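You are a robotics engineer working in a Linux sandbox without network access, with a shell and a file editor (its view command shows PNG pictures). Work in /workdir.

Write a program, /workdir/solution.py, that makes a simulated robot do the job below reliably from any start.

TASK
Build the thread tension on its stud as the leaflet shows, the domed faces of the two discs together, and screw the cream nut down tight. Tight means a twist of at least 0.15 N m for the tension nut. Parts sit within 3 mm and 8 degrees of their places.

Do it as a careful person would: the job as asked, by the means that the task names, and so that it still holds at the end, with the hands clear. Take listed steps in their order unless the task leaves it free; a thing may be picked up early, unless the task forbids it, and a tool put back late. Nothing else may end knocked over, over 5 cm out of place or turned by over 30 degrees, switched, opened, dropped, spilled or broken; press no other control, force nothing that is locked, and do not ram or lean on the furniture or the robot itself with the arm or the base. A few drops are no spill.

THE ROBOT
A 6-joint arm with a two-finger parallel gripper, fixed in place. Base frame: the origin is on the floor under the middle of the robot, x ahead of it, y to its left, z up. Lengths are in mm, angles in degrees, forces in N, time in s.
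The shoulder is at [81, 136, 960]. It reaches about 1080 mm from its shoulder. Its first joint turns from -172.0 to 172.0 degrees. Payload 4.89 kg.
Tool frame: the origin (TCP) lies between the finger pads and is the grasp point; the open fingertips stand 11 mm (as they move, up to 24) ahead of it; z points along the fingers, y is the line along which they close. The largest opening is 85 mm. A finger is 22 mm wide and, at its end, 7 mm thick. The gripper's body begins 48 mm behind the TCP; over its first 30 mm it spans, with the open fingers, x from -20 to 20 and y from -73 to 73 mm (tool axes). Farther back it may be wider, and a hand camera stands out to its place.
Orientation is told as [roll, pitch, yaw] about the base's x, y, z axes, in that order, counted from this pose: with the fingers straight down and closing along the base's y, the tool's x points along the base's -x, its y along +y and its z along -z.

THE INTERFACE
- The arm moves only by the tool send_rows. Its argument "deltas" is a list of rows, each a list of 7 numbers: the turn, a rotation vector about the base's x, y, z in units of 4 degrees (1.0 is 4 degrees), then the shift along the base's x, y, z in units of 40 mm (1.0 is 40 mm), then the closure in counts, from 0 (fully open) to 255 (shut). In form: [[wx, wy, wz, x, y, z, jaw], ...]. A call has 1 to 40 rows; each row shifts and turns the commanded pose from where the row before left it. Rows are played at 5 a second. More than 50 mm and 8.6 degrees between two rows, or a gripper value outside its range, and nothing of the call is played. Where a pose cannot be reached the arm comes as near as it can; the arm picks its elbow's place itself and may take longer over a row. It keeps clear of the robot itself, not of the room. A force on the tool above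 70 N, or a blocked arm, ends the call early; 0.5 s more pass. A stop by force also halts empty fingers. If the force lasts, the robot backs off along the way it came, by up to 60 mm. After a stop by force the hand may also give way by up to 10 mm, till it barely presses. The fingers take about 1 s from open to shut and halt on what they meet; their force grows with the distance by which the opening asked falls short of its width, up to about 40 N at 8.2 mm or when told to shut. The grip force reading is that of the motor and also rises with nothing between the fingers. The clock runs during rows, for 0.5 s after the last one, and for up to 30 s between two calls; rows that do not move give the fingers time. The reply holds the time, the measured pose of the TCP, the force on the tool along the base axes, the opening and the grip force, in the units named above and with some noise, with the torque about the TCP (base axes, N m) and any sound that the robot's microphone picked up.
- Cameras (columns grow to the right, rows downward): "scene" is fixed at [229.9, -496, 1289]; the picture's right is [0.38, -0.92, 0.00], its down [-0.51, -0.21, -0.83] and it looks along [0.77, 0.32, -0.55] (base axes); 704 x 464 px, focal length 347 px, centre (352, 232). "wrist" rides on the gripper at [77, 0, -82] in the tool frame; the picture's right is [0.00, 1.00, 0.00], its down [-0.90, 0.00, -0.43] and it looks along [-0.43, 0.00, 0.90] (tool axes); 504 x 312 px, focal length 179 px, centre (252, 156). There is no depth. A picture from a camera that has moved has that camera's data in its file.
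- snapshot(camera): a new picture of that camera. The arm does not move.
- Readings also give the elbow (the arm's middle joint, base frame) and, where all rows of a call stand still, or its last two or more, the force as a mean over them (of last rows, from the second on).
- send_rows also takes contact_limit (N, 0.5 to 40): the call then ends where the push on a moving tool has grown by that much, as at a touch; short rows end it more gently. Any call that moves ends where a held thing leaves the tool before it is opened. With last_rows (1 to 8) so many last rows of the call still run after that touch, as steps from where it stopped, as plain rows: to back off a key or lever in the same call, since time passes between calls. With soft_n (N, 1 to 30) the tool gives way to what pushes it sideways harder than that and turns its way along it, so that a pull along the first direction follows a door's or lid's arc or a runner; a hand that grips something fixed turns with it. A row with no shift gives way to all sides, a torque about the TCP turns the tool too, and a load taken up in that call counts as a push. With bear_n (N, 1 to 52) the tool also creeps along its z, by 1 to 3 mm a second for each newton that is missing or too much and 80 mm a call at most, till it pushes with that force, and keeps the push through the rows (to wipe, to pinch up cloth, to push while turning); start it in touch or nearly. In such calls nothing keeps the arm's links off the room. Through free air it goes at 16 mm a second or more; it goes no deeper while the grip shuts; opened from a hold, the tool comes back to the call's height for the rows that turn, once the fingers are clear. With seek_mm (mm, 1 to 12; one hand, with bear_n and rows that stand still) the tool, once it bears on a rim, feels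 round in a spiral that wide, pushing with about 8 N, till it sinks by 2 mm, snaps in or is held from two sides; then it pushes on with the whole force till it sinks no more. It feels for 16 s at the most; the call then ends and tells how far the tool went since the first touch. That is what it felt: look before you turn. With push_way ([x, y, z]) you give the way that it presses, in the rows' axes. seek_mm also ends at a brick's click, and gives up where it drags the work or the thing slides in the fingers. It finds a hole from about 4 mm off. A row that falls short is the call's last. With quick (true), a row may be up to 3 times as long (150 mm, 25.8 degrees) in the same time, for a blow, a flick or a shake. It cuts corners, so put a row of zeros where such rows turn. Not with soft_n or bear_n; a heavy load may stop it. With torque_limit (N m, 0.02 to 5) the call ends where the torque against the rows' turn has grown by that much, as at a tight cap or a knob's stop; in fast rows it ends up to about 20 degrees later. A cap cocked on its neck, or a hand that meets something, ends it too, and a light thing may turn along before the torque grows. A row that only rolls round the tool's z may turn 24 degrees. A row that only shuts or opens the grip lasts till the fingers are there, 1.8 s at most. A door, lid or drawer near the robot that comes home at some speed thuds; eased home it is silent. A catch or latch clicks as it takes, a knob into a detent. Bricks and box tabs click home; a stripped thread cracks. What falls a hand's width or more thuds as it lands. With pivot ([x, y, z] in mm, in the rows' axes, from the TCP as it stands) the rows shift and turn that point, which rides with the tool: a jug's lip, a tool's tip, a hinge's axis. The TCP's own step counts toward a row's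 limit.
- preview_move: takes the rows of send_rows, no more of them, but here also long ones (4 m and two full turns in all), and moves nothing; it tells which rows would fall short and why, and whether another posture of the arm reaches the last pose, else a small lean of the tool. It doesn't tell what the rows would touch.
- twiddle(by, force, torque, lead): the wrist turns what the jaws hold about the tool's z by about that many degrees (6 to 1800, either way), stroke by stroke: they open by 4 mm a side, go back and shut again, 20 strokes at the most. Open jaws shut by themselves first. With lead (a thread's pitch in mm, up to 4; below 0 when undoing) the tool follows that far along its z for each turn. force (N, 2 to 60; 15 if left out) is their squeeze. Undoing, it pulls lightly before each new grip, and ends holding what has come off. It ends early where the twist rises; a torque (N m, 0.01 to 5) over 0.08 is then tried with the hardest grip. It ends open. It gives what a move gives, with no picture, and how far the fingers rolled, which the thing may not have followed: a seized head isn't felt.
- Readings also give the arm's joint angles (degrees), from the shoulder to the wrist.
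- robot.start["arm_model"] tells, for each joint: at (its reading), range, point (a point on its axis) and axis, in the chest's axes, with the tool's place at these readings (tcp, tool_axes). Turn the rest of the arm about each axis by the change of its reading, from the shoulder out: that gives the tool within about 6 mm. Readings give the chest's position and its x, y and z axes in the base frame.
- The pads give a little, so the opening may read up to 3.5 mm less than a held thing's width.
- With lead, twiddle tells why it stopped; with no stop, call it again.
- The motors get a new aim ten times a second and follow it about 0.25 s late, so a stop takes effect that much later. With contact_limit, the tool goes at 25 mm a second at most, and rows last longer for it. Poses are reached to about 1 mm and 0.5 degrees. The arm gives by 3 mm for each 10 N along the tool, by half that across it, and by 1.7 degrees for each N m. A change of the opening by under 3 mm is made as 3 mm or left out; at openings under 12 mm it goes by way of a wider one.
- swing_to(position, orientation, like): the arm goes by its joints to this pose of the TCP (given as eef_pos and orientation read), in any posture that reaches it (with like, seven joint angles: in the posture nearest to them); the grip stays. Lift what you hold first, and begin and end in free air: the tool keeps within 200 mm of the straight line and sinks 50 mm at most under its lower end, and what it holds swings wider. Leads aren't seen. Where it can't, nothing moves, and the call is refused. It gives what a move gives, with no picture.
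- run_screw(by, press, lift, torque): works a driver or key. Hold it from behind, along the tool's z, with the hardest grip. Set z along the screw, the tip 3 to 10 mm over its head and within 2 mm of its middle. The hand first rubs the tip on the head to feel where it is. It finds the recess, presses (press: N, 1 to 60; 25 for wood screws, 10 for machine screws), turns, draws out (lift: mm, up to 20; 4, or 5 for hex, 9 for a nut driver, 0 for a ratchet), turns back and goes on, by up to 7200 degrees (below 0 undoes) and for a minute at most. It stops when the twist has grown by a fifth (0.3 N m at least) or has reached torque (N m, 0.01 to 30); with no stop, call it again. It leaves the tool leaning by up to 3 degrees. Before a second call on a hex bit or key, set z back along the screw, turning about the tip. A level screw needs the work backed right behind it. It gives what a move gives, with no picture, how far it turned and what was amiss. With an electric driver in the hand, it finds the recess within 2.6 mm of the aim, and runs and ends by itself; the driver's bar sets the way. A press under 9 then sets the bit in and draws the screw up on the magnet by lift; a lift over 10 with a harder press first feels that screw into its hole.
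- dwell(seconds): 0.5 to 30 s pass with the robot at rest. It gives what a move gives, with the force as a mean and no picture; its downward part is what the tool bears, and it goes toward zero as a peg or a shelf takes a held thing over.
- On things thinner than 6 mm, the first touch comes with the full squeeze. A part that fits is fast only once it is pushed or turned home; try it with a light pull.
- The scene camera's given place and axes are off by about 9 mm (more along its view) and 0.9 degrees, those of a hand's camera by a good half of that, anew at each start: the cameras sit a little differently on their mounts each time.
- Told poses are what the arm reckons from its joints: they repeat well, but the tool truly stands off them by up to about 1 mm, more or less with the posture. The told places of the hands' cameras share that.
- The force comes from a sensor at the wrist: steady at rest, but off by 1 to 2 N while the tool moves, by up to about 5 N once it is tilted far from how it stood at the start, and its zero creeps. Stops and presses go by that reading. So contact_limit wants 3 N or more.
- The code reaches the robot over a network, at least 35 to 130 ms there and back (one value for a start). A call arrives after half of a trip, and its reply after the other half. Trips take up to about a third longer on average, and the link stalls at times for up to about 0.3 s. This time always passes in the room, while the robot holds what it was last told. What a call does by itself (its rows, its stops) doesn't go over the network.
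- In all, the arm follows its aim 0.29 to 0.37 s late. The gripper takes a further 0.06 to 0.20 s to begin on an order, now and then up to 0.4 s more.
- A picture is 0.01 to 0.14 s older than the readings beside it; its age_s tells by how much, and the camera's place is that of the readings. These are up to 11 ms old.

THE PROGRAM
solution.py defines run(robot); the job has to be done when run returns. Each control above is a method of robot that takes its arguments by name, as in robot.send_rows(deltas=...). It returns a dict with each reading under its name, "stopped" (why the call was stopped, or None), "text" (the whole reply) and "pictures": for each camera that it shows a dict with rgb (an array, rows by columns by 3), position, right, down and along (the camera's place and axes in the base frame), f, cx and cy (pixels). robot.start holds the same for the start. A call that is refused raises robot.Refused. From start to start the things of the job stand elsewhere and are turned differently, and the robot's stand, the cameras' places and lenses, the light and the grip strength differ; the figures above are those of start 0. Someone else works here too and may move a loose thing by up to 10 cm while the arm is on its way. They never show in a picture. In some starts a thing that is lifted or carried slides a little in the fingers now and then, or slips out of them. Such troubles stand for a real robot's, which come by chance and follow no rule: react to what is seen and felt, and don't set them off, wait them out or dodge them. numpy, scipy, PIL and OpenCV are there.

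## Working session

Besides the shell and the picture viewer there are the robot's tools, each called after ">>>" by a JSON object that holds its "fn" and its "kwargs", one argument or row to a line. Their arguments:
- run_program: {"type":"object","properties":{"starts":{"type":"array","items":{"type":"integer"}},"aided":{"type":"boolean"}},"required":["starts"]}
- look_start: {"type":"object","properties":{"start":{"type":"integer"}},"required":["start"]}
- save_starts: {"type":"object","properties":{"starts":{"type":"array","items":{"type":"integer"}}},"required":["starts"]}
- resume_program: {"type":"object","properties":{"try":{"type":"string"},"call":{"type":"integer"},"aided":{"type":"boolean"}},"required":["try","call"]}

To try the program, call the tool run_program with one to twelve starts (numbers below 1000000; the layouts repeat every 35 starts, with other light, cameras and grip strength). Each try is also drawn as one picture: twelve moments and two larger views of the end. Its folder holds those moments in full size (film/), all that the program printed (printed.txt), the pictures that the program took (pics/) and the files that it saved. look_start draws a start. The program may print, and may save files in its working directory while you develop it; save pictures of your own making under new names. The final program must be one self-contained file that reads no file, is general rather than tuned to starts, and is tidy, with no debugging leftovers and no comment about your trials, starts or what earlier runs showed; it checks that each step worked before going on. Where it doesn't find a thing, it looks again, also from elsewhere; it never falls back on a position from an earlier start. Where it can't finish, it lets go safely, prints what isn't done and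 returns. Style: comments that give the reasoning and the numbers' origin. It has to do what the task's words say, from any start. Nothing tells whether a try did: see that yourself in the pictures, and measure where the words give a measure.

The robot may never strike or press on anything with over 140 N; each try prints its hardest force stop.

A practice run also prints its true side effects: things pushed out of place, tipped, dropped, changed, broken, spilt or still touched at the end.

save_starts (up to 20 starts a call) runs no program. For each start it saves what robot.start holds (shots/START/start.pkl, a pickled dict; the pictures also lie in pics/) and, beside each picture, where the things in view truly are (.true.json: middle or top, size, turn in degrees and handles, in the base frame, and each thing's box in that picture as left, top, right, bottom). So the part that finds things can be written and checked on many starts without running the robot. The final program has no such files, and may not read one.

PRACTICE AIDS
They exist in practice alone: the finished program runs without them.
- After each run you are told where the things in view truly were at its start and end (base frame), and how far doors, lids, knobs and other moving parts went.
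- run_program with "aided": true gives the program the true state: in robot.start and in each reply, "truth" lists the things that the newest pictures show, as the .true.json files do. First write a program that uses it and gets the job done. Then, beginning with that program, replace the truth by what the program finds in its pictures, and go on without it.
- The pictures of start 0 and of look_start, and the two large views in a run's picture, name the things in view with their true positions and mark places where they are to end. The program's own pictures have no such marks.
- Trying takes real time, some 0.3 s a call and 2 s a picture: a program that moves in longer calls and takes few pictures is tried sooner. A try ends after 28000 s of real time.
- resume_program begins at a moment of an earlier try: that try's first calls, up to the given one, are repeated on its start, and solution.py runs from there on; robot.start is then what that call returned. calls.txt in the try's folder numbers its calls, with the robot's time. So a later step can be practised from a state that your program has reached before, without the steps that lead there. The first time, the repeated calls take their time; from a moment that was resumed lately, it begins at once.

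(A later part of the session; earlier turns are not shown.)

View /workdir/runs/027_start20/film.png

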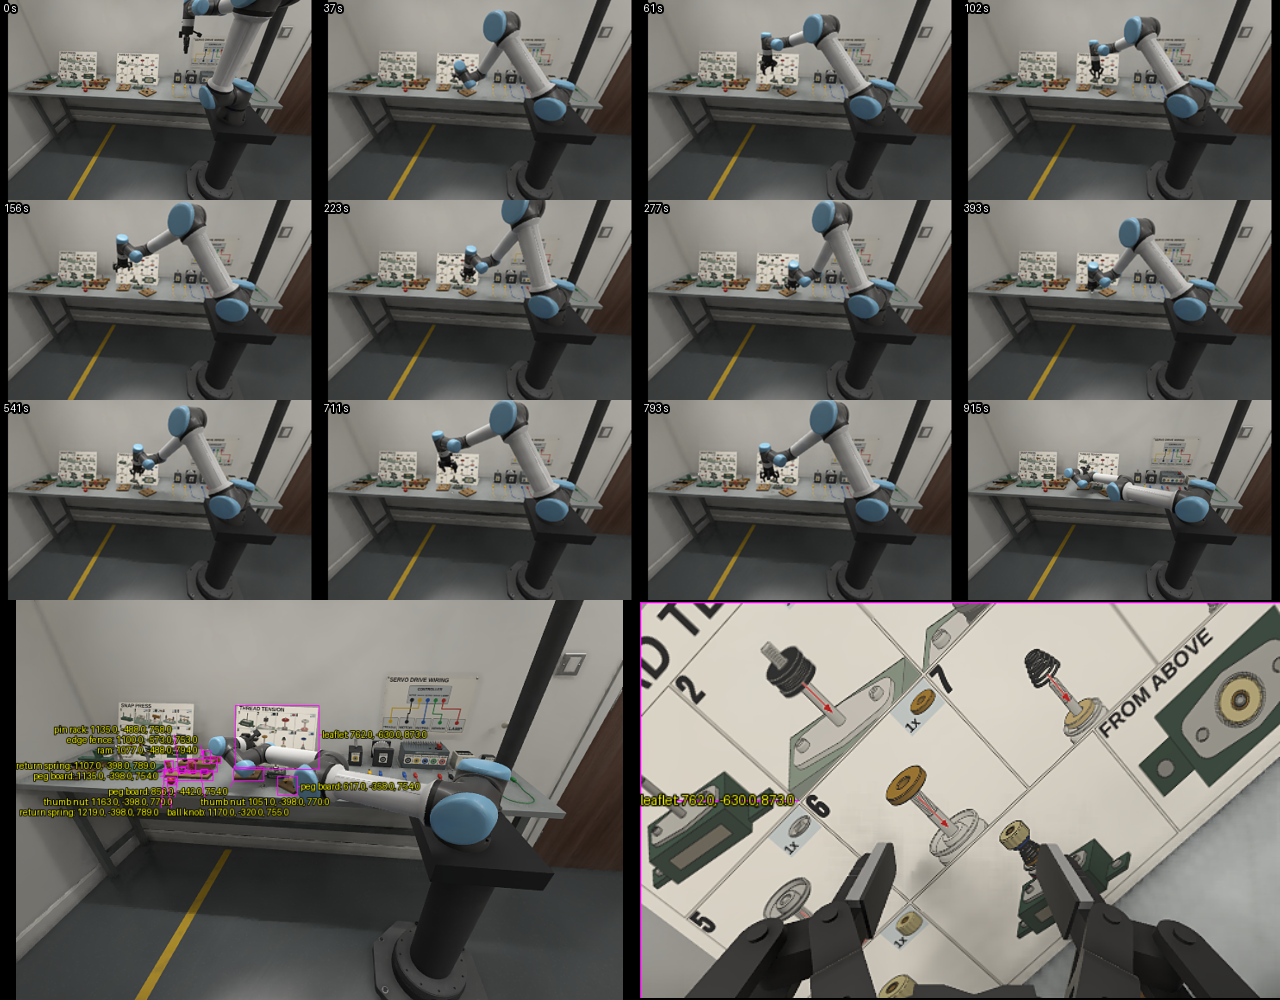

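```bash
cd /workdir && wc -l dev/{head,vis,rim,arm,task}.py && cat dev/head.py dev/arm.py
```

```text
  106 dev/head.py
  260 dev/vis.py
  138 dev/rim.py
  204 dev/arm.py
  540 dev/task.py
 1248 total
"""Builds the thread tension: eight parts go from their pegs onto the stud, and the nut is screwed down.

The hand camera finds the two peg boards and the housing, and is calibrated on their outlines. Each part is then
taken from its peg and felt onto the stud. A part that falls is looked for, turned right way up and taken again.

Lengths are in mm and angles in degrees. A level is a height above the bench. A pose is (x, y, yaw) on the bench.
"""
from collections import namedtuple
from functools import cached_property

import cv2
import numpy as np
from scipy import ndimage
from scipy.optimize import least_squares
from scipy.spatial.transform import Rotation

# ---------------------------------------------------------------- the kit, as measured

BENCH = 740.0    # Height of the bench top.
PEG = 24.0       # Level at which a part rests on its peg.
SHOULDER = 70.0  # Level where the stud's shank ends and its thinner thread begins; a part can catch there.
TIP = 86.0       # Level of the stud's tip.
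PITCH = 1.0      # Of the thread.
UP = np.array([0.0, 0, 1])

# board, peg: which board a part waits on, and where on it.
# profile:    its outline, as (height above its middle, radius), when it is right way up.
# width:      the opening that the jaws read when they hold it; the pads give by about a millimetre.
# seat:       the level of its underside on the stud: the plate at 31 plus the parts below it.
# tint:       log(green / red), log(green / blue) and log(brightness) of its face, the bench being about (0, 0, 0).
# gloss:      how far glare can wash that tint toward white.
Part = namedtuple('Part', 'name board peg diameter height profile width seat tint gloss')
PARTS = BARREL, FELT, LOWER_DISC, UPPER_DISC, RELEASE, SPRING, STOP, NUT = (  # In the leaflet's order.
    Part('check spring barrel', 0, (28, -30), 22, 12, ((-6, 11), (6, 11)), 20.8, 31, (0, 0, -1.2), 0.5),
    Part('felt washer', 1, (-28, 30), 28, 4, ((-2, 14), (2, 14)), 26.4, 43, (-0.8, 0.04, -0.35), 0.3),
    Part('disc with its dome up', 0, (28, 30), 28, 4, ((-2, 13.6), (0, 13.6)), 26.4, 47, (0, 0, -0.6), 1),
    Part('disc with its dome down', 1, (-28, -30), 28, 4, ((0, 14), (2, 14)), 26.4, 51, (0, 0, -0.6), 1),
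    Part('release washer', 0, (-28, -30), 21, 4, ((-2, 10.5), (2, 10.5)), 20.0, 55, (-0.25, 0.95, -0.4), 1),
    Part('cone spring', 1, (28, -30), 20, 16, ((-8, 9.7), (0, 8), (8, 4.6)), 18.4, 59, (-0.04, 0, -0.5), 1),
    Part('stop washer', 0, (-28, 30), 18, 4, ((-2, 9), (2, 9)), 17.3, 75, (0.2, -0.47, -0.6), 0.3),
    Part('tension nut', 1, (28, 30), 25, 12, ((-6, 12.3), (6, 12.3)), 24.3, 79, (-0.05, 0.25, -0.1), 0.8),
)
DISCS = LOWER_DISC, UPPER_DISC
ONE_WAY_UP = LOWER_DISC, UPPER_DISC, SPRING  # The other parts are alike on both faces.


class Mishap(Exception):
    """A step went wrong and can be tried again."""


class Trouble(Exception):
    """The job cannot be finished."""


# ---------------------------------------------------------------- geometry

def turn(degrees):
    """The rotation about the vertical."""
    c, s = np.cos(np.radians(degrees)), np.sin(np.radians(degrees))
    return np.array([[c, -s, 0], [s, c, 0], [0, 0, 1.0]])


def wrapped(degrees, period=360):
    return (degrees + period / 2) % period - period / 2


def heading(vector):
    return np.degrees(np.arctan2(vector[1], vector[0]))


def apart(a, b):
    """The distance between two points as seen from above."""
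    return np.hypot(a[0] - b[0], a[1] - b[1])


def ramp(value, low, high):
    return np.clip((value - low) / (high - low), 0, 1)


def placed(pose, points):
    """Points of a thing that stands on the bench, in the base frame."""
    return np.asarray(points, float) @ turn(pose[2]).T + [pose[0], pose[1], BENCH]


def grid(reach, cell, heights=(0,)):
    """Points in a square round the origin."""
    ticks = np.arange(-reach, reach + cell / 2, cell)
    return np.stack(np.meshgrid(ticks, ticks, heights), -1).reshape(-1, 3).astype(float)


def circle(axis, count):
    """Unit vectors evenly round an axis."""
    across = np.cross(axis, [0.6, 0.8, 0.01])
    across /= np.linalg.norm(across)
    angles = np.linspace(0, 2 * np.pi, count, endpoint=False)[:, None]
    return np.cos(angles) * across + np.sin(angles) * np.cross(axis, across)


def cone(axis, degrees, count):
    """Unit vectors evenly round an axis, at an angle from it."""
    return list(np.cos(np.radians(degrees)) * axis + np.sin(np.radians(degrees)) * circle(axis, count))


def rims(part, centre, axis=UP):
    """Points on the circles that bound a part; its axis points to the face that belongs on top."""
    return np.vstack([centre + up * axis + radius * circle(axis, 36) for up, radius in part.profile])


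# ---------------------------------------------------------------- the arm

SHUT = 255.0          # Every grip is the full one: the parts are hard, and the pads hold them at two points only.
CARRY = BENCH + 133   # With the TCP this high, the fingertips pass 10 mm over the nut on the stud's tip.
CAMERA = np.array([77.0, 0, -82])  # In the tool's axes.
STILL = np.zeros(6)


def rotation(yaw, pitch, roll=0.0):
    """The tool's axes, as columns, for an orientation as the robot tells it.

    With a pitch above zero the hand leans toward the yaw's direction and the camera is on its upper side.
    """
    return Rotation.from_euler('xyz', [roll, pitch, yaw], degrees=True).as_matrix() @ np.diag([-1.0, 1, -1])


def turn_between(before, after):
    return np.degrees(Rotation.from_matrix(after @ before.T).as_rotvec())


def closure(opening):
    """The counts that give an opening; the table was read off the empty gripper."""
    return float(np.interp(opening, [0, 24.8, 38.7, 52, 85], [255, 180, 140, 100, 0]))


def fingertips(opening):
    """How far the fingertips stand ahead of the TCP: they swing forward as they shut."""
    return np.interp(opening, [0, 25, 39, 85], [24, 23.7, 22.3, 11])


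def lowest_corner(pitch, opening):
    """The fingertips' lowest point, in the tool's axes; a finger is 22 mm wide."""
    return np.array([-11 * np.sign(pitch), 0, fingertips(opening)])


def hand_boxes(opening):
    """Boxes (low corner, high corner) in the tool's axes round each finger, the knuckles, body, wrist and camera.

    A finger's box takes in the 7 mm that it goes as it shuts on a part.
    """
    inner, outer, knuckles, body = opening / 2 - 7, opening / 2 + 8, opening / 2 + 25, 40 + 0.39 * opening
    return np.array([[(-11, inner, -15), (11, outer, fingertips(opening))],
                     [(-11, -outer, -15), (11, -inner, fingertips(opening))],
                     [(-14, -knuckles, -48), (14, knuckles, -15)],
                     [(-20, -body, -78), (20, body, -48)],
                     [(-40, -40, -200), (40, 40, -78)],
                     [(40, -25, -115), (100, 25, -72)]])


def clearance(obstacles, place, yaw, pitch, opening):
    """The gap between the hand and the nearest of some balls (x, y, z, radius); below zero if they overlap."""
    local = (obstacles[:, None, :3] - place) @ rotation(yaw, pitch)
    boxes = hand_boxes(opening)
    outside = np.maximum(boxes[:, 0] - local, local - boxes[:, 1])
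    gaps = np.linalg.norm(np.maximum(outside, 0), axis=2) + np.minimum(outside.max(2), 0)
    return (gaps - obstacles[:, 3:]).min(initial=100)


class Arm:
    def __init__(self, robot):
        self.robot = robot
        self.reading = robot.start
        self.model = robot.start['arm_model']
        self.chest = np.array(robot.start['chest position'])
        self.pillar = (self.chest + self.model['point'][0])[:2]  # The first joint's axis.
        self.jaw = 0.0
        self.held_width = 0.0         # The opening at which a part is held, or 0.
        self.tall = np.empty((0, 4))  # Balls that stand for what the hand cannot pass over.

    @property
    def place(self):
        return np.array(self.reading['eef_pos'], float)

    @property
    def axes(self):
        roll, pitch, yaw = self.reading['orientation']
        return rotation(yaw, pitch, roll)

    @property
    def pitch(self):
        return self.reading['orientation'][1]

    @property
    def yaw(self):
        """The yaw, counted on past 180 degrees as the wrist winds up."""
        joints = self.reading['joint angles']
        wound = joints[0] - joints[-1]
        return wound + wrapped(self.reading['orientation'][2] - wound)

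    @property
    def width(self):
        return self.reading['gripper_width']

    def bearing(self, point):
        return heading(point[:2] - self.pillar)

    def drawn_in(self, point, distance):
        return point - turn(self.bearing(point)) @ [distance, 0, 0]

    def yaws(self, point, start, step):
        """The yaws start + k * step that the wrist may be able to take at a point."""
        yaws = start % step + np.arange(-360, 360, step)
        return yaws[abs(yaws - self.bearing(point)) <= 180]

    def send(self, rows, **limits):
        """Plays rows of (turn in degrees, shift in mm); false if one of the limits ended them."""
        deltas = [[*map(float, np.divide(row, [4, 4, 4, 40, 40, 40])), self.jaw] for row in rows]
        for first in range(0, len(deltas), 40):
            self.reading = self.robot.send_rows(deltas=deltas[first:first + 40], **limits)
            if self.width < self.held_width - 3.5:  # Rolling off a flat changes the opening by less.
                self.held_width = 0.0
                raise Mishap('it slipped out of the fingers')
            if 'out of reach' in self.reading['text']:
                raise Mishap('the arm fell short of a pose')
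            if self.reading['stopped']:
                if not limits:
                    raise Mishap(self.reading['stopped'])
                return False
        return True

    def move(self, place, yaw=None, pitch=None, step=40.0, rest=0, **limits):
        """Goes in a straight line. The yaw runs evenly, not the shortest way, which the wrist may not have."""
        shift = np.asarray(place, float) - self.place
        count = int(np.linalg.norm(shift) // step) + 1
        turns = np.zeros((count, 3))
        if yaw is not None:
            start, end = [self.yaw, self.pitch, self.reading['orientation'][0]], [yaw, pitch, 0]
            count = max(count, int(np.linalg.norm(np.subtract(end, start)) // 8) + 1)  # A row may turn 8.6 degrees.
            axes = [rotation(*angles) for angles in np.linspace(start, end, count + 1)]
            turns = [turn_between(a, b) for a, b in zip(axes, axes[1:])]
        return self.send([np.r_[spin, shift / count] for spin in turns] + [STILL] * rest, **limits)

    def rise(self):
        if self.place[2] < CARRY - 3:
            self.move([*self.place[:2], CARRY], step=30)

    def travel(self, place, yaw, pitch, opening=None):
        """Goes up, across above the kit and down, and comes to rest; the opening changes on the way across."""
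        self.rise()
        if opening is not None:
            self.jaw = closure(opening)
        above = np.r_[place[:2], max(place[2], CARRY)]

        def passable(back):
            ends = [*self.drawn_in(self.place, back), self.yaw, self.pitch], [*self.drawn_in(above, back), yaw, pitch]
            return all(self.passes(pose[:3], *pose[3:]) for pose in np.linspace(*ends, 9)[1:-1])

        # Wrist and camera swing out as the hand turns. Where there is no room for that, it turns nearer to the base.
        back = next(filter(passable, range(0, 301, 60)), 0)
        if back:
            self.move(self.drawn_in(self.place, back))
            self.move(self.drawn_in(above, back), yaw, pitch)
        if place[2] < CARRY:
            self.move(above, yaw, pitch)
        self.move(place, yaw, pitch, rest=2)

    def settle(self, place):
        """Takes out what a move left over: the joints stick by about half a millimetre."""
        for _ in range(3):
            if apart(place, self.place) < 0.5 and abs(place[2] - self.place[2]) < 0.8:
                break
            self.move(place, rest=1)

    def shut(self):
        self.jaw = SHUT
        self.send([STILL] * 4)

    def open(self):
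        """Lets go, by 7 mm a side: more might meet what stands beside the fingers."""
        self.jaw, self.held_width = closure(self.width + 14), 0.0
        self.send([STILL] * 2)

    def passes(self, place, yaw, pitch):
        return clearance(self.tall, place, yaw, pitch, 85) > 0 and self.reaches(place, yaw, pitch)

    def reaches(self, place, yaw, pitch):
        """Whether the joints can give a pose with 4 degrees to spare, by damped least squares on the arm's model.

        The forearm's end is bulky: its joint has to stay 115 mm above the bench to clear the pegs.
        """
        model, goal = self.model, rotation(yaw, pitch)
        angles = np.array(model['at'], float)
        angles[0] += self.bearing(place) - self.bearing(self.chest + model['tcp'])
        angles[-1] = angles[0] - yaw
        for _ in range(30):
            spin, shift, screws = np.eye(3), self.chest, []
            for axis, point, change in zip(model['axis'], model['point'], angles - model['at']):
                axis, point = spin @ axis, spin @ point + shift
                joint = Rotation.from_rotvec(np.radians(change) * axis).as_matrix()
                spin, shift = joint @ spin, joint @ (shift - point) + point
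                screws.append((axis, point))
            tcp = spin @ model['tcp'] + shift
            miss = np.r_[place - tcp, 5 * turn_between(spin @ np.transpose(model['tool_axes']), goal)]  # 5 mm a degree.
            if np.linalg.norm(miss) < 0.5:
                low, high = np.transpose(model['range'])
                spare = np.minimum(angles - low, high - angles)
                spare[3] -= 12  # A nearly straight elbow follows badly.
                return spare[high > low].min() > 4 and screws[4][1][2] > BENCH + 115
            rates = np.array([np.r_[np.radians(np.cross(axis, tcp - point)), 5 * axis] for axis, point in screws]).T
            change = rates.T @ np.linalg.solve(rates @ rates.T + 0.05 * np.eye(6), miss)
            angles += change / max(1, abs(change).max() / 20)
        return False
```

```bash
cd /workdir && cat dev/task.py
```

```text
# ---------------------------------------------------------------- where things stand

def balls(points, radius):
    return np.column_stack([points, np.full(len(points), radius)])


class Kit:
    """The poses of the two boards and of the housing, whose y axis points to the back of the bench."""

    def __init__(self, boards, housing):
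        self.boards, self.housing = list(boards), housing
        self.waiting = list(PARTS)  # The parts whose turn has not come.

    @property
    def front(self):
        return self.housing[2] - 90

    def on_peg(self, part):
        return placed(self.boards[part.board], [*part.peg, PEG + part.height / 2])

    def on_stud(self, part, level):
        return placed(self.housing, [0, 0, level + part.height / 2])

    def things(self):
        return [(PEG_BOARD, pose) for pose in self.boards] + [(HOUSING, self.housing)]

    def ground(self, points):
        """The height of what is under each point: the bench, a board or the housing."""
        return BENCH + np.max([shape.top * shape.covers(pose, points) for shape, pose in self.things()], 0)

    def leaflet(self):
        """Its foot is 80 mm or more behind the stud, and it leans back by 0.6 mm for each mm of height."""
        face = [[x, 80 + 0.6 * z, z] for x in range(-300, 301, 20) for z in range(10, 220, 20)]
        return balls(placed(self.housing, face), 0)

    def obstacles(self):
        """Balls that stand for everything that the hand has to keep clear of."""
        tops = [placed(pose, grid(1, 1 / 8) * shape.boxes[0] + shape.boxes[0][2] * UP) for shape, pose in self.things()]
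        stack = max((part.seat for part in PARTS if part not in self.waiting), default=0)
        return np.vstack(
            [balls(np.vstack(tops), 0), self.leaflet(),
             balls(placed(self.housing, [[-52, 0, 2], [52, 0, 2]]), 5)]  # The bolts in the lugs.
            + [balls(placed(self.housing, [[0, 0, z]]), 14 if z < stack - 8 else 4) for z in range(34, 86, 4)]
            + [balls(placed(self.boards[part.board], [[*part.peg, 19], [*part.peg, 30]]), 5) for part in PARTS]
            + [balls(rims(part, self.on_peg(part)), 1) for part in self.waiting])

    def free_spot(self):
        """The roomiest point between the boards and the housing; as they stand on the bench, so does that."""
        corners = np.vstack([placed(pose, grid(1, 2) * shape.boxes[0]) for shape, pose in self.things()])
        hull = cv2.convexHull(corners[:, :2].astype(np.float32))
        obstacles = self.obstacles()

        def room(point):
            beside = np.min(apart(obstacles.T, point) - obstacles[:, 3])
            # The hand needs less room toward the front, and 50 mm is all that a toppling part can use.
            return min(beside, 25 + cv2.pointPolygonTest(hull, point[:2].tolist(), True), 50)

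        # The housing is bolted down 165 mm behind the bench's edge; 65 mm are left for a part that rolls.
        points = placed(self.housing, [point for point in grid(150, 10) if point[1] >= -100])
        return max(points, key=lambda point: room(point) - apart(point, self.housing) / 50)


# ---------------------------------------------------------------- the job

LEAN = 30.0     # Leaning the hand toward the robot brings the far board within reach and the camera over the part.
INWARD = 150.0  # The yaw for that, from the bearing; the last joint ends short of 180.
TWIST = 0.25    # N m: the 0.15 asked for, with a margin for the torque sensor and for friction at the pads.
TRIES = 8       # For each part.

Way = namedtuple('Way', 'cost place yaw pitch')  # A pose of the tool; the cost is counted in degrees of turning.


class Job:
    def __init__(self, robot):
        self.robot = robot
        self.arm = Arm(robot)
        self.mount = np.zeros(6)
        self.kit = None
        self.stations = []     # Where the first pictures of the kit were taken from,
        self.first_views = []  # and those pictures.
        self.hold = None       # The held part's middle, in the tool's axes,
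        self.hold_pitch = 0.0  # and the pitch at which it was taken.
        self.bad_yaws = []     # At which the present part could not be gripped.
        self.fitted = 0

    # ------------------------------------------------------------ looking

    def snap(self):
        return View(self.robot.snapshot(camera='wrist')['pictures']['wrist'], self.mount)

    def look_at(self, target, yaw, pitch, level):
        """Takes a picture with the TCP at a level and the target just clear of the fingers, or as near as can be."""
        arm, axes = self.arm, rotation(yaw, pitch)
        sight, camera = axes @ [-0.3, 0, 0.95], axes @ CAMERA
        place = np.r_[target[:2], BENCH] + sight / sight[2] * (level + camera[2]) - camera
        while not arm.passes(place, yaw, pitch) and apart(place, arm.pillar) > 450:
            place = arm.drawn_in(place, 25)
        arm.travel(place, yaw, pitch, opening=85)
        return self.snap()

    def sightings(self):
        """Yields rough poses of the near and the far board: looks where they seem to be, then all round."""
        arm = self.arm
        score, near, far = max((spot_kit(View(picture), arm.pillar) for picture in self.robot.start['pictures'].values()),
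                               key=lambda found: found[0])
        likely = [arm.bearing((near + far) / 2)] if score > 0.6 else []
        for bearing in likely + [0, -50, -100, -25, 25, 50, 100]:
            start = arm.bearing(arm.place)
            # Round the pillar in steps of 30 degrees, 100 mm above the leaflet's top.
            for k in np.linspace(0, 1, int(abs(bearing - start) // 30) + 2):
                now = start + k * (bearing - start)
                arm.move(np.r_[arm.pillar, BENCH + 360] + turn(now) @ [480, 0, 0],
                         arm.yaw + k * (now - arm.yaw), -15 * k, rest=2 * (k == 1))
            score, near, far = spot_kit(self.snap(), arm.pillar)
            if score > 1.0:
                yield near, far

    def survey(self):
        """Measures the kit to about a millimetre.

        The camera sits some 5 mm off its told place. Pictures from several heights and yaws tell that error from
        the things' places, since it turns with the hand and they don't.
        """
        for near, far in self.sightings():
            middle = (near + far) / 2
            bearing = self.arm.bearing(middle)
            self.stations = [(middle, bearing, 0, 260),
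                             ((middle + far) / 2, bearing, -5, 170),
                             ((middle + near) / 2, bearing + 70, 10, 170),
                             (middle, bearing + 110, 20, 200),
                             ((middle + far) / 2, bearing + INWARD, LEAN, 170)]
            self.first_views = [self.look_at(*station) for station in self.stations]
            self.kit = self.measure(self.first_views, near, far)
            if self.kit:
                self.mount, self.arm.tall = self.first_views[0].mount, self.kit.leaflet()
                return
        raise Trouble('the peg boards and the housing were not found')

    def measure(self, views, near, far):
        """The kit as the views show it, or None if its outlines or colours don't fit."""
        found = [match(views, PEG_BOARD, guess, 30, np.arange(0, 90, 5.0), 3.0) for guess in (near, far)]
        if not all(found):
            return None
        poses, _ = adjust(views, [PEG_BOARD] * 2, [poses[0] for poses in found], (8, 5), calibrate=True)
        # The boards are nearly square and alike: only their parts tell which is which, and which way round.
        named = min(([orient_board(views, pose, [part for part in PARTS if part.board == board])
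                      for board, pose in enumerate(order)] for order in (poses, poses[::-1])),
                    key=lambda pair: pair[0][0] + pair[1][0])
        poses, _ = adjust(views, [PEG_BOARD] * 2, [pose for _, pose in named], (6, 4, 2.5), calibrate=True)
        housing = spot_housing(views[:3], (near + far) / 2)
        if housing is None or max(miss for miss, _ in named) > 0.25:
            return None
        (*boards, housing), share = adjust(views, [PEG_BOARD, PEG_BOARD, HOUSING], [*poses, housing], calibrate=True)
        if wrapped(self.arm.bearing(housing) - housing[2]) < 0:
            housing[2] += 180
        # Fingers and the picture's border hide up to half of an outline; a wrong fit meets far less of it.
        return Kit(boards, housing) if share.min() > 0.4 else None

    def relocate(self, part):
        """Finds the part's board again, which someone may have moved by up to 100 mm."""
        kit, before = self.kit, self.kit.boards[part.board]
        parts = [other for other in kit.waiting + [part] if other.board == part.board]
        for side, pitch, level in ((INWARD, LEAN, 200), (110, 20, 260), (40, 10, 260)):
            view = self.look_at(before, self.arm.bearing(before) + side, pitch, level)
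            for guess in match([view], PEG_BOARD, before, 140, np.arange(0, 90, 7.5), 5.0)[:3]:
                (pose,), _ = adjust([view], [PEG_BOARD], [guess])
                twist = wrapped(pose[2] - before[2], 90)
                if apart(pose, before) < 5 and abs(twist) < 3:
                    miss, pose[2] = 0, before[2] + twist
                else:
                    miss, pose = orient_board([view], pose, parts)
                (pose,), (share,) = adjust([view], [PEG_BOARD], [pose], (3, 2))
                if share > 0.5 and miss < 0.3 and apart(pose, kit.boards[1 - part.board]) > 100:
                    kit.boards[part.board] = pose
                    return
        raise Mishap('its board was not found again')

    def search(self, part):
        """Looks for the part off its peg, as something new since the first pictures; gives a Fit or None."""
        kit, old = self.kit, self.first_views
        new = [self.look_at(*station) for station in self.stations[::-1]][::-1]
        known = ([rims(other, kit.on_peg(other)) for other in PARTS if other not in kit.waiting]
                 + [rims(other, kit.on_stud(other, other.seat)) for other in PARTS[:self.fitted]])
        taken = [kit.housing] + [kit.on_peg(other) for other in kit.waiting]
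        surface = placed(kit.housing, grid(450, 2.5)).reshape(361, 361, 3)
        surface[..., 2] = kit.ground(surface) + part.height / 2
        # Its own peg has changed in any case, so that a part right beside it is no news: look there as well.
        beside_peg = kit.on_peg(part) - (PEG - PEG_BOARD.top) * UP
        found = []
        for guess in [*spot_changes(old, new, known, surface, part.diameter)[:6], beside_peg]:
            for fit in fit_flat(new, part, guess, 9), fit_tilted(new, part, guess, 9):
                # An outline that was there before is something else's.
                gain = fit.score - best_shift(old, part, fit.centre, fit.axis, grid(1, 1)).score
                if min(apart(fit.centre, place) for place in taken) > 10 and tint_miss(new, part, *fit[1:]) < 0.35:
                    found.append(fit._replace(score=gain))
            if found and best_fit(found).score > 0.4:
                break
        # The faintest part, a disc on the grey bench, gains about 0.4; shadows and glints gain up to 0.2.
        return self.inspect(part, best_fit(found).centre) if found and best_fit(found).score > 0.25 else None

    def inspect(self, part, guess):
        """Tells from three sides how a loose part lies."""
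        bearing = self.arm.bearing(guess)
        views = [self.look_at(guess, bearing + side, pitch, CARRY - BENCH)
                 for side, pitch in ((-50, -20), (50, -20), (INWARD, LEAN))]
        lying = np.r_[guess[:2], self.kit.ground(guess) + part.height / 2]
        axes = (UP, -UP) if part is SPRING else (UP,)
        if part in DISCS and not right_way_up(views[-1], part, fit_flat(views, part, lying, 6).centre):
            axes = (-UP,)
        flat = best_fit(fit_flat(views, part, lying, 6, axis) for axis in axes)
        tilted = fit_tilted(views, part, guess, 6)
        # With two more unknowns the tilted fit always scores a little higher, by up to 0.08 on a flat part.
        return flat if flat.score > tilted.score - 0.09 else tilted

    # ------------------------------------------------------------ taking and leaving

    def choose(self, ways, opening, target, least=-np.inf):
        """The cheapest way that the arm reaches, low down and at carrying height, with a gap of at least least.

        A gap under 10 mm costs a little and one under 2 mm, which is what the measurements are good for, a lot.
        """
        obstacles = self.kit.obstacles()
        obstacles = obstacles[apart(obstacles.T, target) > 6]  # The part's own peg or stud goes between the fingers.
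        # The hand comes straight down, so it must also clear each thing as if that stood lower.
        obstacles = np.vstack([obstacles - [0, 0, drop, 0] for drop in (0, 8, 16, 24)])
        ranked = []
        for way in ways:
            low = (way.place + rotation(way.yaw, way.pitch) @ lowest_corner(way.pitch, opening))[2]
            gap = clearance(obstacles[obstacles[:, 2] + obstacles[:, 3] > low - 1], *way[1:], opening)
            if gap >= least:
                ranked.append(way._replace(cost=way.cost + 5 * max(0, 10 - gap) + 50 * max(0, 2 - gap)))
        for way in sorted(ranked, key=lambda way: way.cost):
            if all(self.arm.reaches(place, way.yaw, way.pitch) for place in (way.place, np.r_[way.place[:2], CARRY])):
                return way
        return None

    def failures(self, yaw):
        return sum(abs(wrapped(yaw - bad, 180)) < 25 for bad in self.bad_yaws)

    def way_to(self, part, centre, height, yaw, pitch, cost=0):
        """The way to grip a part with the fingertips' lowest corner under its middle, at a height."""
        place = np.r_[centre[:2], height] - rotation(yaw, pitch) @ lowest_corner(pitch, part.width)
        cost += 150 * self.failures(yaw) + abs(yaw - self.arm.bearing(centre) - INWARD) / 4
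        return Way(cost, place, yaw, pitch)

    def grip(self, centre, way, on_ground=False):
        """Comes down from above the part and shuts the fingers; false if something was in their way.

        A part on the ground offers a rim of as little as 2 mm, so there the fingertips feel for the ground first.
        """
        arm = self.arm
        arm.move(way.place + 14 * UP, way.yaw, way.pitch, step=10, rest=1, contact_limit=6)
        if on_ground:
            arm.move(way.place - 3 * UP, step=1, rest=1, contact_limit=3)
        else:
            arm.move(way.place, step=7, rest=1, contact_limit=6)
        if arm.place[2] > way.place[2] + 2:
            return False
        arm.settle(np.r_[way.place[:2], arm.place[2]] if on_ground else way.place)
        arm.shut()
        self.hold, self.hold_pitch = arm.axes.T @ (centre - arm.place), way.pitch
        return True

    def lift(self, part, centre, way, on_ground=False, upright=True):
        """Grips a part and lifts it, gently for the 12 mm that a peg is long."""
        arm = self.arm
        gripped = self.grip(centre, way, on_ground)
        if not gripped or not (abs(arm.width - part.width) < 2.5 if upright else arm.width > 2):
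            self.bad_yaws.append(way.yaw)
            raise Mishap('it could not be gripped')
        arm.held_width, self.bad_yaws = arm.width, []
        if not arm.move(arm.place + 12 * UP, step=3, contact_limit=15):
            raise Mishap('it would not come up')
        arm.rise()

    def take(self, part):
        """Takes the part from its peg; false if the peg is bare."""
        arm, kit, opening = self.arm, self.kit, part.diameter + 14
        for board_seen in False, True:
            centre = kit.on_peg(part)
            # As deep as the board allows, so that a part that slides stays in. The rims have ten flats, set
            # like the board, and a part that is taken by two of them does not roll in the fingers.
            height = BENCH + PEG_BOARD.top + 1
            yaws = [(yaw, 0) for yaw in arm.yaws(centre, kit.boards[part.board][2], 36)]
            yaws += [(yaw, 20) for yaw in arm.yaws(centre, 0, 10)]
            way = self.choose([self.way_to(part, centre, height, yaw, pitch, cost + 10 * (pitch - LEAN))
                               for yaw, cost in yaws for pitch in (LEAN, 45)], opening, centre)
            if way is None:
                raise Trouble(f'the {part.name} is out of reach')
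            arm.travel(way.place + 35 * UP, way.yaw, way.pitch, opening)
            view = self.snap()
            score, seen = likeness(view, part, centre)
            # Once the board is known to be there, a faint sign is enough: the grip's width has the last word.
            if score > (0.15 if board_seen else 0.3):
                if part in DISCS and not right_way_up(view, part, seen):
                    raise Trouble(f'the {part.name} is the wrong way up on its peg')
                shift = (seen - centre) / 2  # The board's outline and the part's are about equally good guides.
                self.lift(part, centre + shift, way._replace(place=way.place + shift))
                return True
            if not board_seen:
                self.relocate(part)
        return False

    def fetch(self, part):
        """Takes the part from wherever it fell, once it is right way up; false if it is nowhere to be seen."""
        for _ in range(TRIES):
            fit = self.search(part)
            if fit is None:
                return False
            axis = fit.axis if part in ONE_WAY_UP or fit.axis[2] > 0 else -fit.axis
            tilt = np.degrees(np.arccos(np.clip(axis[2], -1, 1)))
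            if tilt > 60 and self.turn_over(part, fit.centre, axis, tilt):
                continue
            # A propped disc hides which face is up. It is laid flat first, as is anything that leans.
            upright = tilt == 0 or tilt < 12 and part not in DISCS
            self.pick_up(part, fit.centre, axis, upright)
            if upright:
                return True
            self.set_down(self.arm.yaw + self.kit.front - heading(axis), self.hold_pitch)  # Its top to the front.
        raise Mishap('it would not come right way up')

    def pick_up(self, part, centre, axis, upright):
        """Takes a loose part as it lies, as low down as there is room, and by its level diameter if it leans."""
        arm, opening, flat = self.arm, part.diameter + 10, abs(axis[2]) > 0.97
        rim = rims(part, centre, axis)[:, 2]
        ground = min(rim.min(), centre[2] - part.height / 2)
        heights = [(ground, 0), (max(ground, centre[2] - 2), 60), (max(ground, rim.max() - 5), 120)]
        if flat:
            yaws = [(yaw, 0) for yaw in arm.yaws(centre, 0, 10)]
        else:
            yaws = [(yaw, 1.5 * abs(wrapped(yaw - heading(axis), 180))) for yaw in arm.yaws(centre, heading(axis), 30)]
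        # Fingertips that stand square on the ground ride up a disc's dome; their corners catch its rim.
        pitches = (LEAN, 45) if part in DISCS else (0, LEAN, 45)
        way = self.choose([self.way_to(part, centre, height, yaw, pitch, high + askew + 2 * pitch)
                           for height, high in heights for yaw, askew in yaws for pitch in pitches], opening, centre)
        if way is None:
            raise Trouble(f'the {part.name} lies out of reach')
        arm.travel(way.place + 35 * UP, way.yaw, way.pitch, opening)
        self.lift(part, centre, way, flat and part.height < 6, upright)

    def turn_over(self, part, centre, axis, tilt):
        """Takes a part with the hand leaning one way and leaves it leaning the other; false if there is no room.

        The camera limits the lean to 40 degrees on its side, the gripper's body to 68 on the other. That stands
        up a part that is on its side, and takes a disc that is upside down far enough to topple onto its face.
        """
        arm, opening = self.arm, part.diameter + 10
        swing = min(tilt, 108)
        pitch = -swing * 40 / 108
        step = 10 if tilt > 160 else 360 if part in ONE_WAY_UP else 180
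        ground = self.kit.ground(centre)
        ways = [self.way_to(part, centre, ground, yaw, pitch, abs(wrapped(yaw + 180 - self.kit.front)))
                for yaw in arm.yaws(centre, heading(axis) + 180, step)
                if abs(wrapped(yaw + 180 - self.kit.front)) < 100 and not self.failures(yaw)]  # Never to the leaflet.
        way = self.choose(ways, opening, centre, least=3)
        if way is None or rims(part, centre, axis)[:, 2].min() > ground + 4:
            return False
        arm.travel(way.place + 35 * UP, way.yaw, way.pitch, opening)
        self.lift(part, centre, way, part.height < 6, upright=False)
        self.set_down(self.kit.front, pitch + swing)
        return True

    def set_down(self, yaw, pitch):
        """Leaves what is held on a free spot of the bench, at about the given yaw."""
        arm, spot, opening = self.arm, self.kit.free_spot(), self.arm.width + 14
        ways = []
        for near in arm.yaws(spot, yaw, 10):
            axes = rotation(near, pitch)
            place = spot - axes @ self.hold
            place[2] = BENCH + 1.5 - (axes @ lowest_corner(pitch, arm.width))[2]
            ways += [Way(abs(wrapped(near - yaw)) + 10 * up, place + up * UP, near, pitch) for up in (0, 6, 12, 24)]
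        way = self.choose(ways, opening, spot)
        if way is None:
            raise Trouble('no free spot on the bench is within reach')
        arm.travel(way.place + 25 * UP, way.yaw, way.pitch)
        arm.move(way.place, step=3, rest=1, contact_limit=3)
        arm.open()
        arm.rise()

    def let_go(self):
        """Empties the hand and lifts it clear. Low down the fingers just open, as they may be round the stud."""
        arm = self.arm
        if arm.jaw == SHUT and arm.width > 2 and arm.place[2] > CARRY - 10:
            arm.held_width = 0.0
            self.set_down(arm.yaw, self.hold_pitch)
        elif arm.jaw == SHUT:
            arm.open()
        arm.rise()

    # ------------------------------------------------------------ at the stud

    def thread(self, part):
        """Puts the held part on the stud and lets it slide to its seat."""
        arm, pitch, tip = self.arm, self.hold_pitch, self.kit.on_stud(part, TIP)
        ways = [Way(abs(yaw - arm.bearing(tip) - INWARD), tip - rotation(yaw, pitch) @ self.hold, yaw, pitch)
                for yaw in arm.yaws(tip, arm.bearing(tip), 10)]
        way = self.choose(ways, arm.width + 14, tip)
        if way is None:
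            raise Trouble('the stud is out of reach')
        # The part may have slid in the fingers. A touch on the tip tells its height: beside the hole, which draws
        # it in from 1.5 mm off, and toward a finger, where the push cannot tip it.
        aside = way.place + 3.5 * turn(way.yaw)[:, 1]
        arm.travel(aside + 14 * UP, way.yaw, pitch)
        arm.move(aside - 8 * UP, step=1, contact_limit=3)
        arm.send([STILL] * 2)
        at_tip = np.r_[way.place[:2], arm.place[2]]
        arm.move(arm.place + 2.5 * UP)
        arm.settle(at_tip + 2.5 * UP)
        level, home = self.feel_down(part, TIP, at_tip[2] - TIP)
        if not home and (part is NUT or level > TIP - 4):
            arm.rise()
            raise Mishap('it did not go onto the stud')
        arm.open()  # Also if it jams on the way, as when it is held askew: once free it hangs straight.
        arm.rise()

    def feel_down(self, part, level, datum):
        """Works the held part down the stud; its underside is at the TCP's height less datum.

        Gives the level reached and whether that is far enough: past the shoulder, as the fingers reach below
        the part and end on the stack, or else near the seat. The nut sinks by 1 mm only, which is too little to
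        go by; but once in its thread it is held from the sides.
        """
        for attempt in range(4):
            reach = 2 if level < TIP - 2 else 6 if attempt else 3
            self.arm.send([STILL] * 10, bear_n=3, seek_mm=reach, push_way=[0, 0, -1])
            level = self.arm.place[2] - datum
            if part is NUT:
                home = 'held from two sides' in (self.arm.reading['stopped'] or '')
            else:
                home = level < max(SHOULDER - 1.5, part.seat + 4)
            if home:
                break
        return level, home

    def feel_top(self, expected):
        """The level of the stack's top, by touch with a fingertip on either side of the stud; 4 mm short at most."""
        arm, stud = self.arm, self.kit.housing
        opening = 14  # Passes the stud with 3 mm to spare, and still meets the smallest washer.

        def over(level):
            return placed(stud, [0, 0, level + fingertips(opening)])

        yaw = np.clip(arm.yaw, arm.bearing(stud) - INWARD, arm.bearing(stud) + INWARD)
        arm.travel(over(TIP + 23), yaw, 0, opening)
        arm.settle(over(TIP + 23))
        if arm.move(over(expected + 5), step=3, contact_limit=4):
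            arm.move(over(expected - 8), step=1, contact_limit=3)
        arm.send([STILL] * 2)
        level = arm.place[2] - over(0)[2]
        arm.rise()
        return level

    def check_stack(self, part):
        """Makes sure by the stack's height that the part is on the stud, and works it down if it hangs."""
        top = (TIP - 1 if part is NUT else part.seat) + part.height
        for _ in range(3):
            level = self.feel_top(top)
            # The thinnest part adds 3.5 mm where the fingertips meet it, and a touch is good to about 1 mm.
            if level < part.seat + 1.8:
                raise Mishap('it is not on the stud')
            if level < top + 2.5:
                return
            self.ease_down(part, level - part.height)
        raise Mishap('it is stuck on the stud')

    def ease_down(self, part, level):
        """Takes a part that hangs on the stud at a level, and feels it on down."""
        arm, centre, opening = self.arm, self.kit.on_stud(part, level), part.diameter + 14
        way = self.choose([self.way_to(part, centre, BENCH + level, yaw, 0) for yaw in arm.yaws(centre, 0, 10)],
                          opening, centre)
        if way is None:
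            raise Trouble('the stud is out of reach')
        arm.travel(way.place + 35 * UP, way.yaw, way.pitch, opening)
        if self.grip(centre, way) and abs(arm.width - part.width) < 2.5:
            self.feel_down(part, level, arm.place[2] - level)
        self.let_go()

    def tighten(self):
        """Screws the nut down until the wrist feels the twist, and checks by touch that it lies on the stop washer."""
        arm = self.arm
        # The pads then cover the whole nut, on the tip and on its seat, and pass outside the parts below it.
        grip = placed(self.kit.housing, [0, 0, TIP + 17])
        arm.travel(grip + 25 * UP, arm.bearing(grip) - 10, 0, opening=NUT.diameter + 15)
        if not arm.move(grip, step=8, rest=1, contact_limit=6):
            raise Mishap('the fingers did not pass round it')
        arm.settle(grip)
        stop = None
        for _ in range(5):  # Two turns a call; the nut has 6 mm to go.
            arm.reading = self.robot.twiddle(by=720, force=15, torque=TWIST, lead=PITCH)
            arm.jaw, stop = closure(arm.width), arm.reading['stopped']
            if stop:
                break
            arm.move([*grip[:2], arm.place[2]], arm.yaw, 0, rest=1)
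        arm.move(grip + 25 * UP, step=10)
        if 'torque asked for' not in (stop or ''):
            raise Mishap(f'it did not come tight ({stop or "it turns freely"})')
        miss = self.feel_top(NUT.seat + NUT.height) - NUT.seat - NUT.height
        if abs(miss) > 2:
            raise Mishap(f'it came tight {miss:+.1f} mm from its seat')

    # ------------------------------------------------------------ the whole

    def fit(self, part):
        """Gets one part to its place, from wherever each mishap leaves it."""
        self.kit.waiting.remove(part)
        for _ in range(TRIES):
            try:
                self.let_go()
                if self.take(part) or self.fetch(part):
                    self.thread(part)
                self.check_stack(part)  # If it was neither on its peg nor loose, it may have fallen onto the stud.
                if part is NUT:
                    self.tighten()
                return
            except Mishap as mishap:
                print(f'The {part.name}: {mishap}.')
        raise Trouble(f'the {part.name} could not be fitted in {TRIES} tries')

    def work(self):
        self.survey()
        for part in PARTS:
            self.fit(part)
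            self.fitted += 1
        self.arm.move(self.arm.place + 60 * UP)


def run(robot):
    job = Job(robot)
    try:
        job.work()
        print('All eight parts are on the stud and the nut is tight.')
    except (Trouble, Mishap, robot.Refused) as trouble:
        left = ', '.join(part.name for part in PARTS[job.fitted:])
        print(f'Stopped: {trouble}. Not fitted: {left or "nothing"}.')
        try:
            job.let_go()
        except (Trouble, Mishap, robot.Refused) as trouble:
            print(f'The hand could not be lifted clear: {trouble}.')
```

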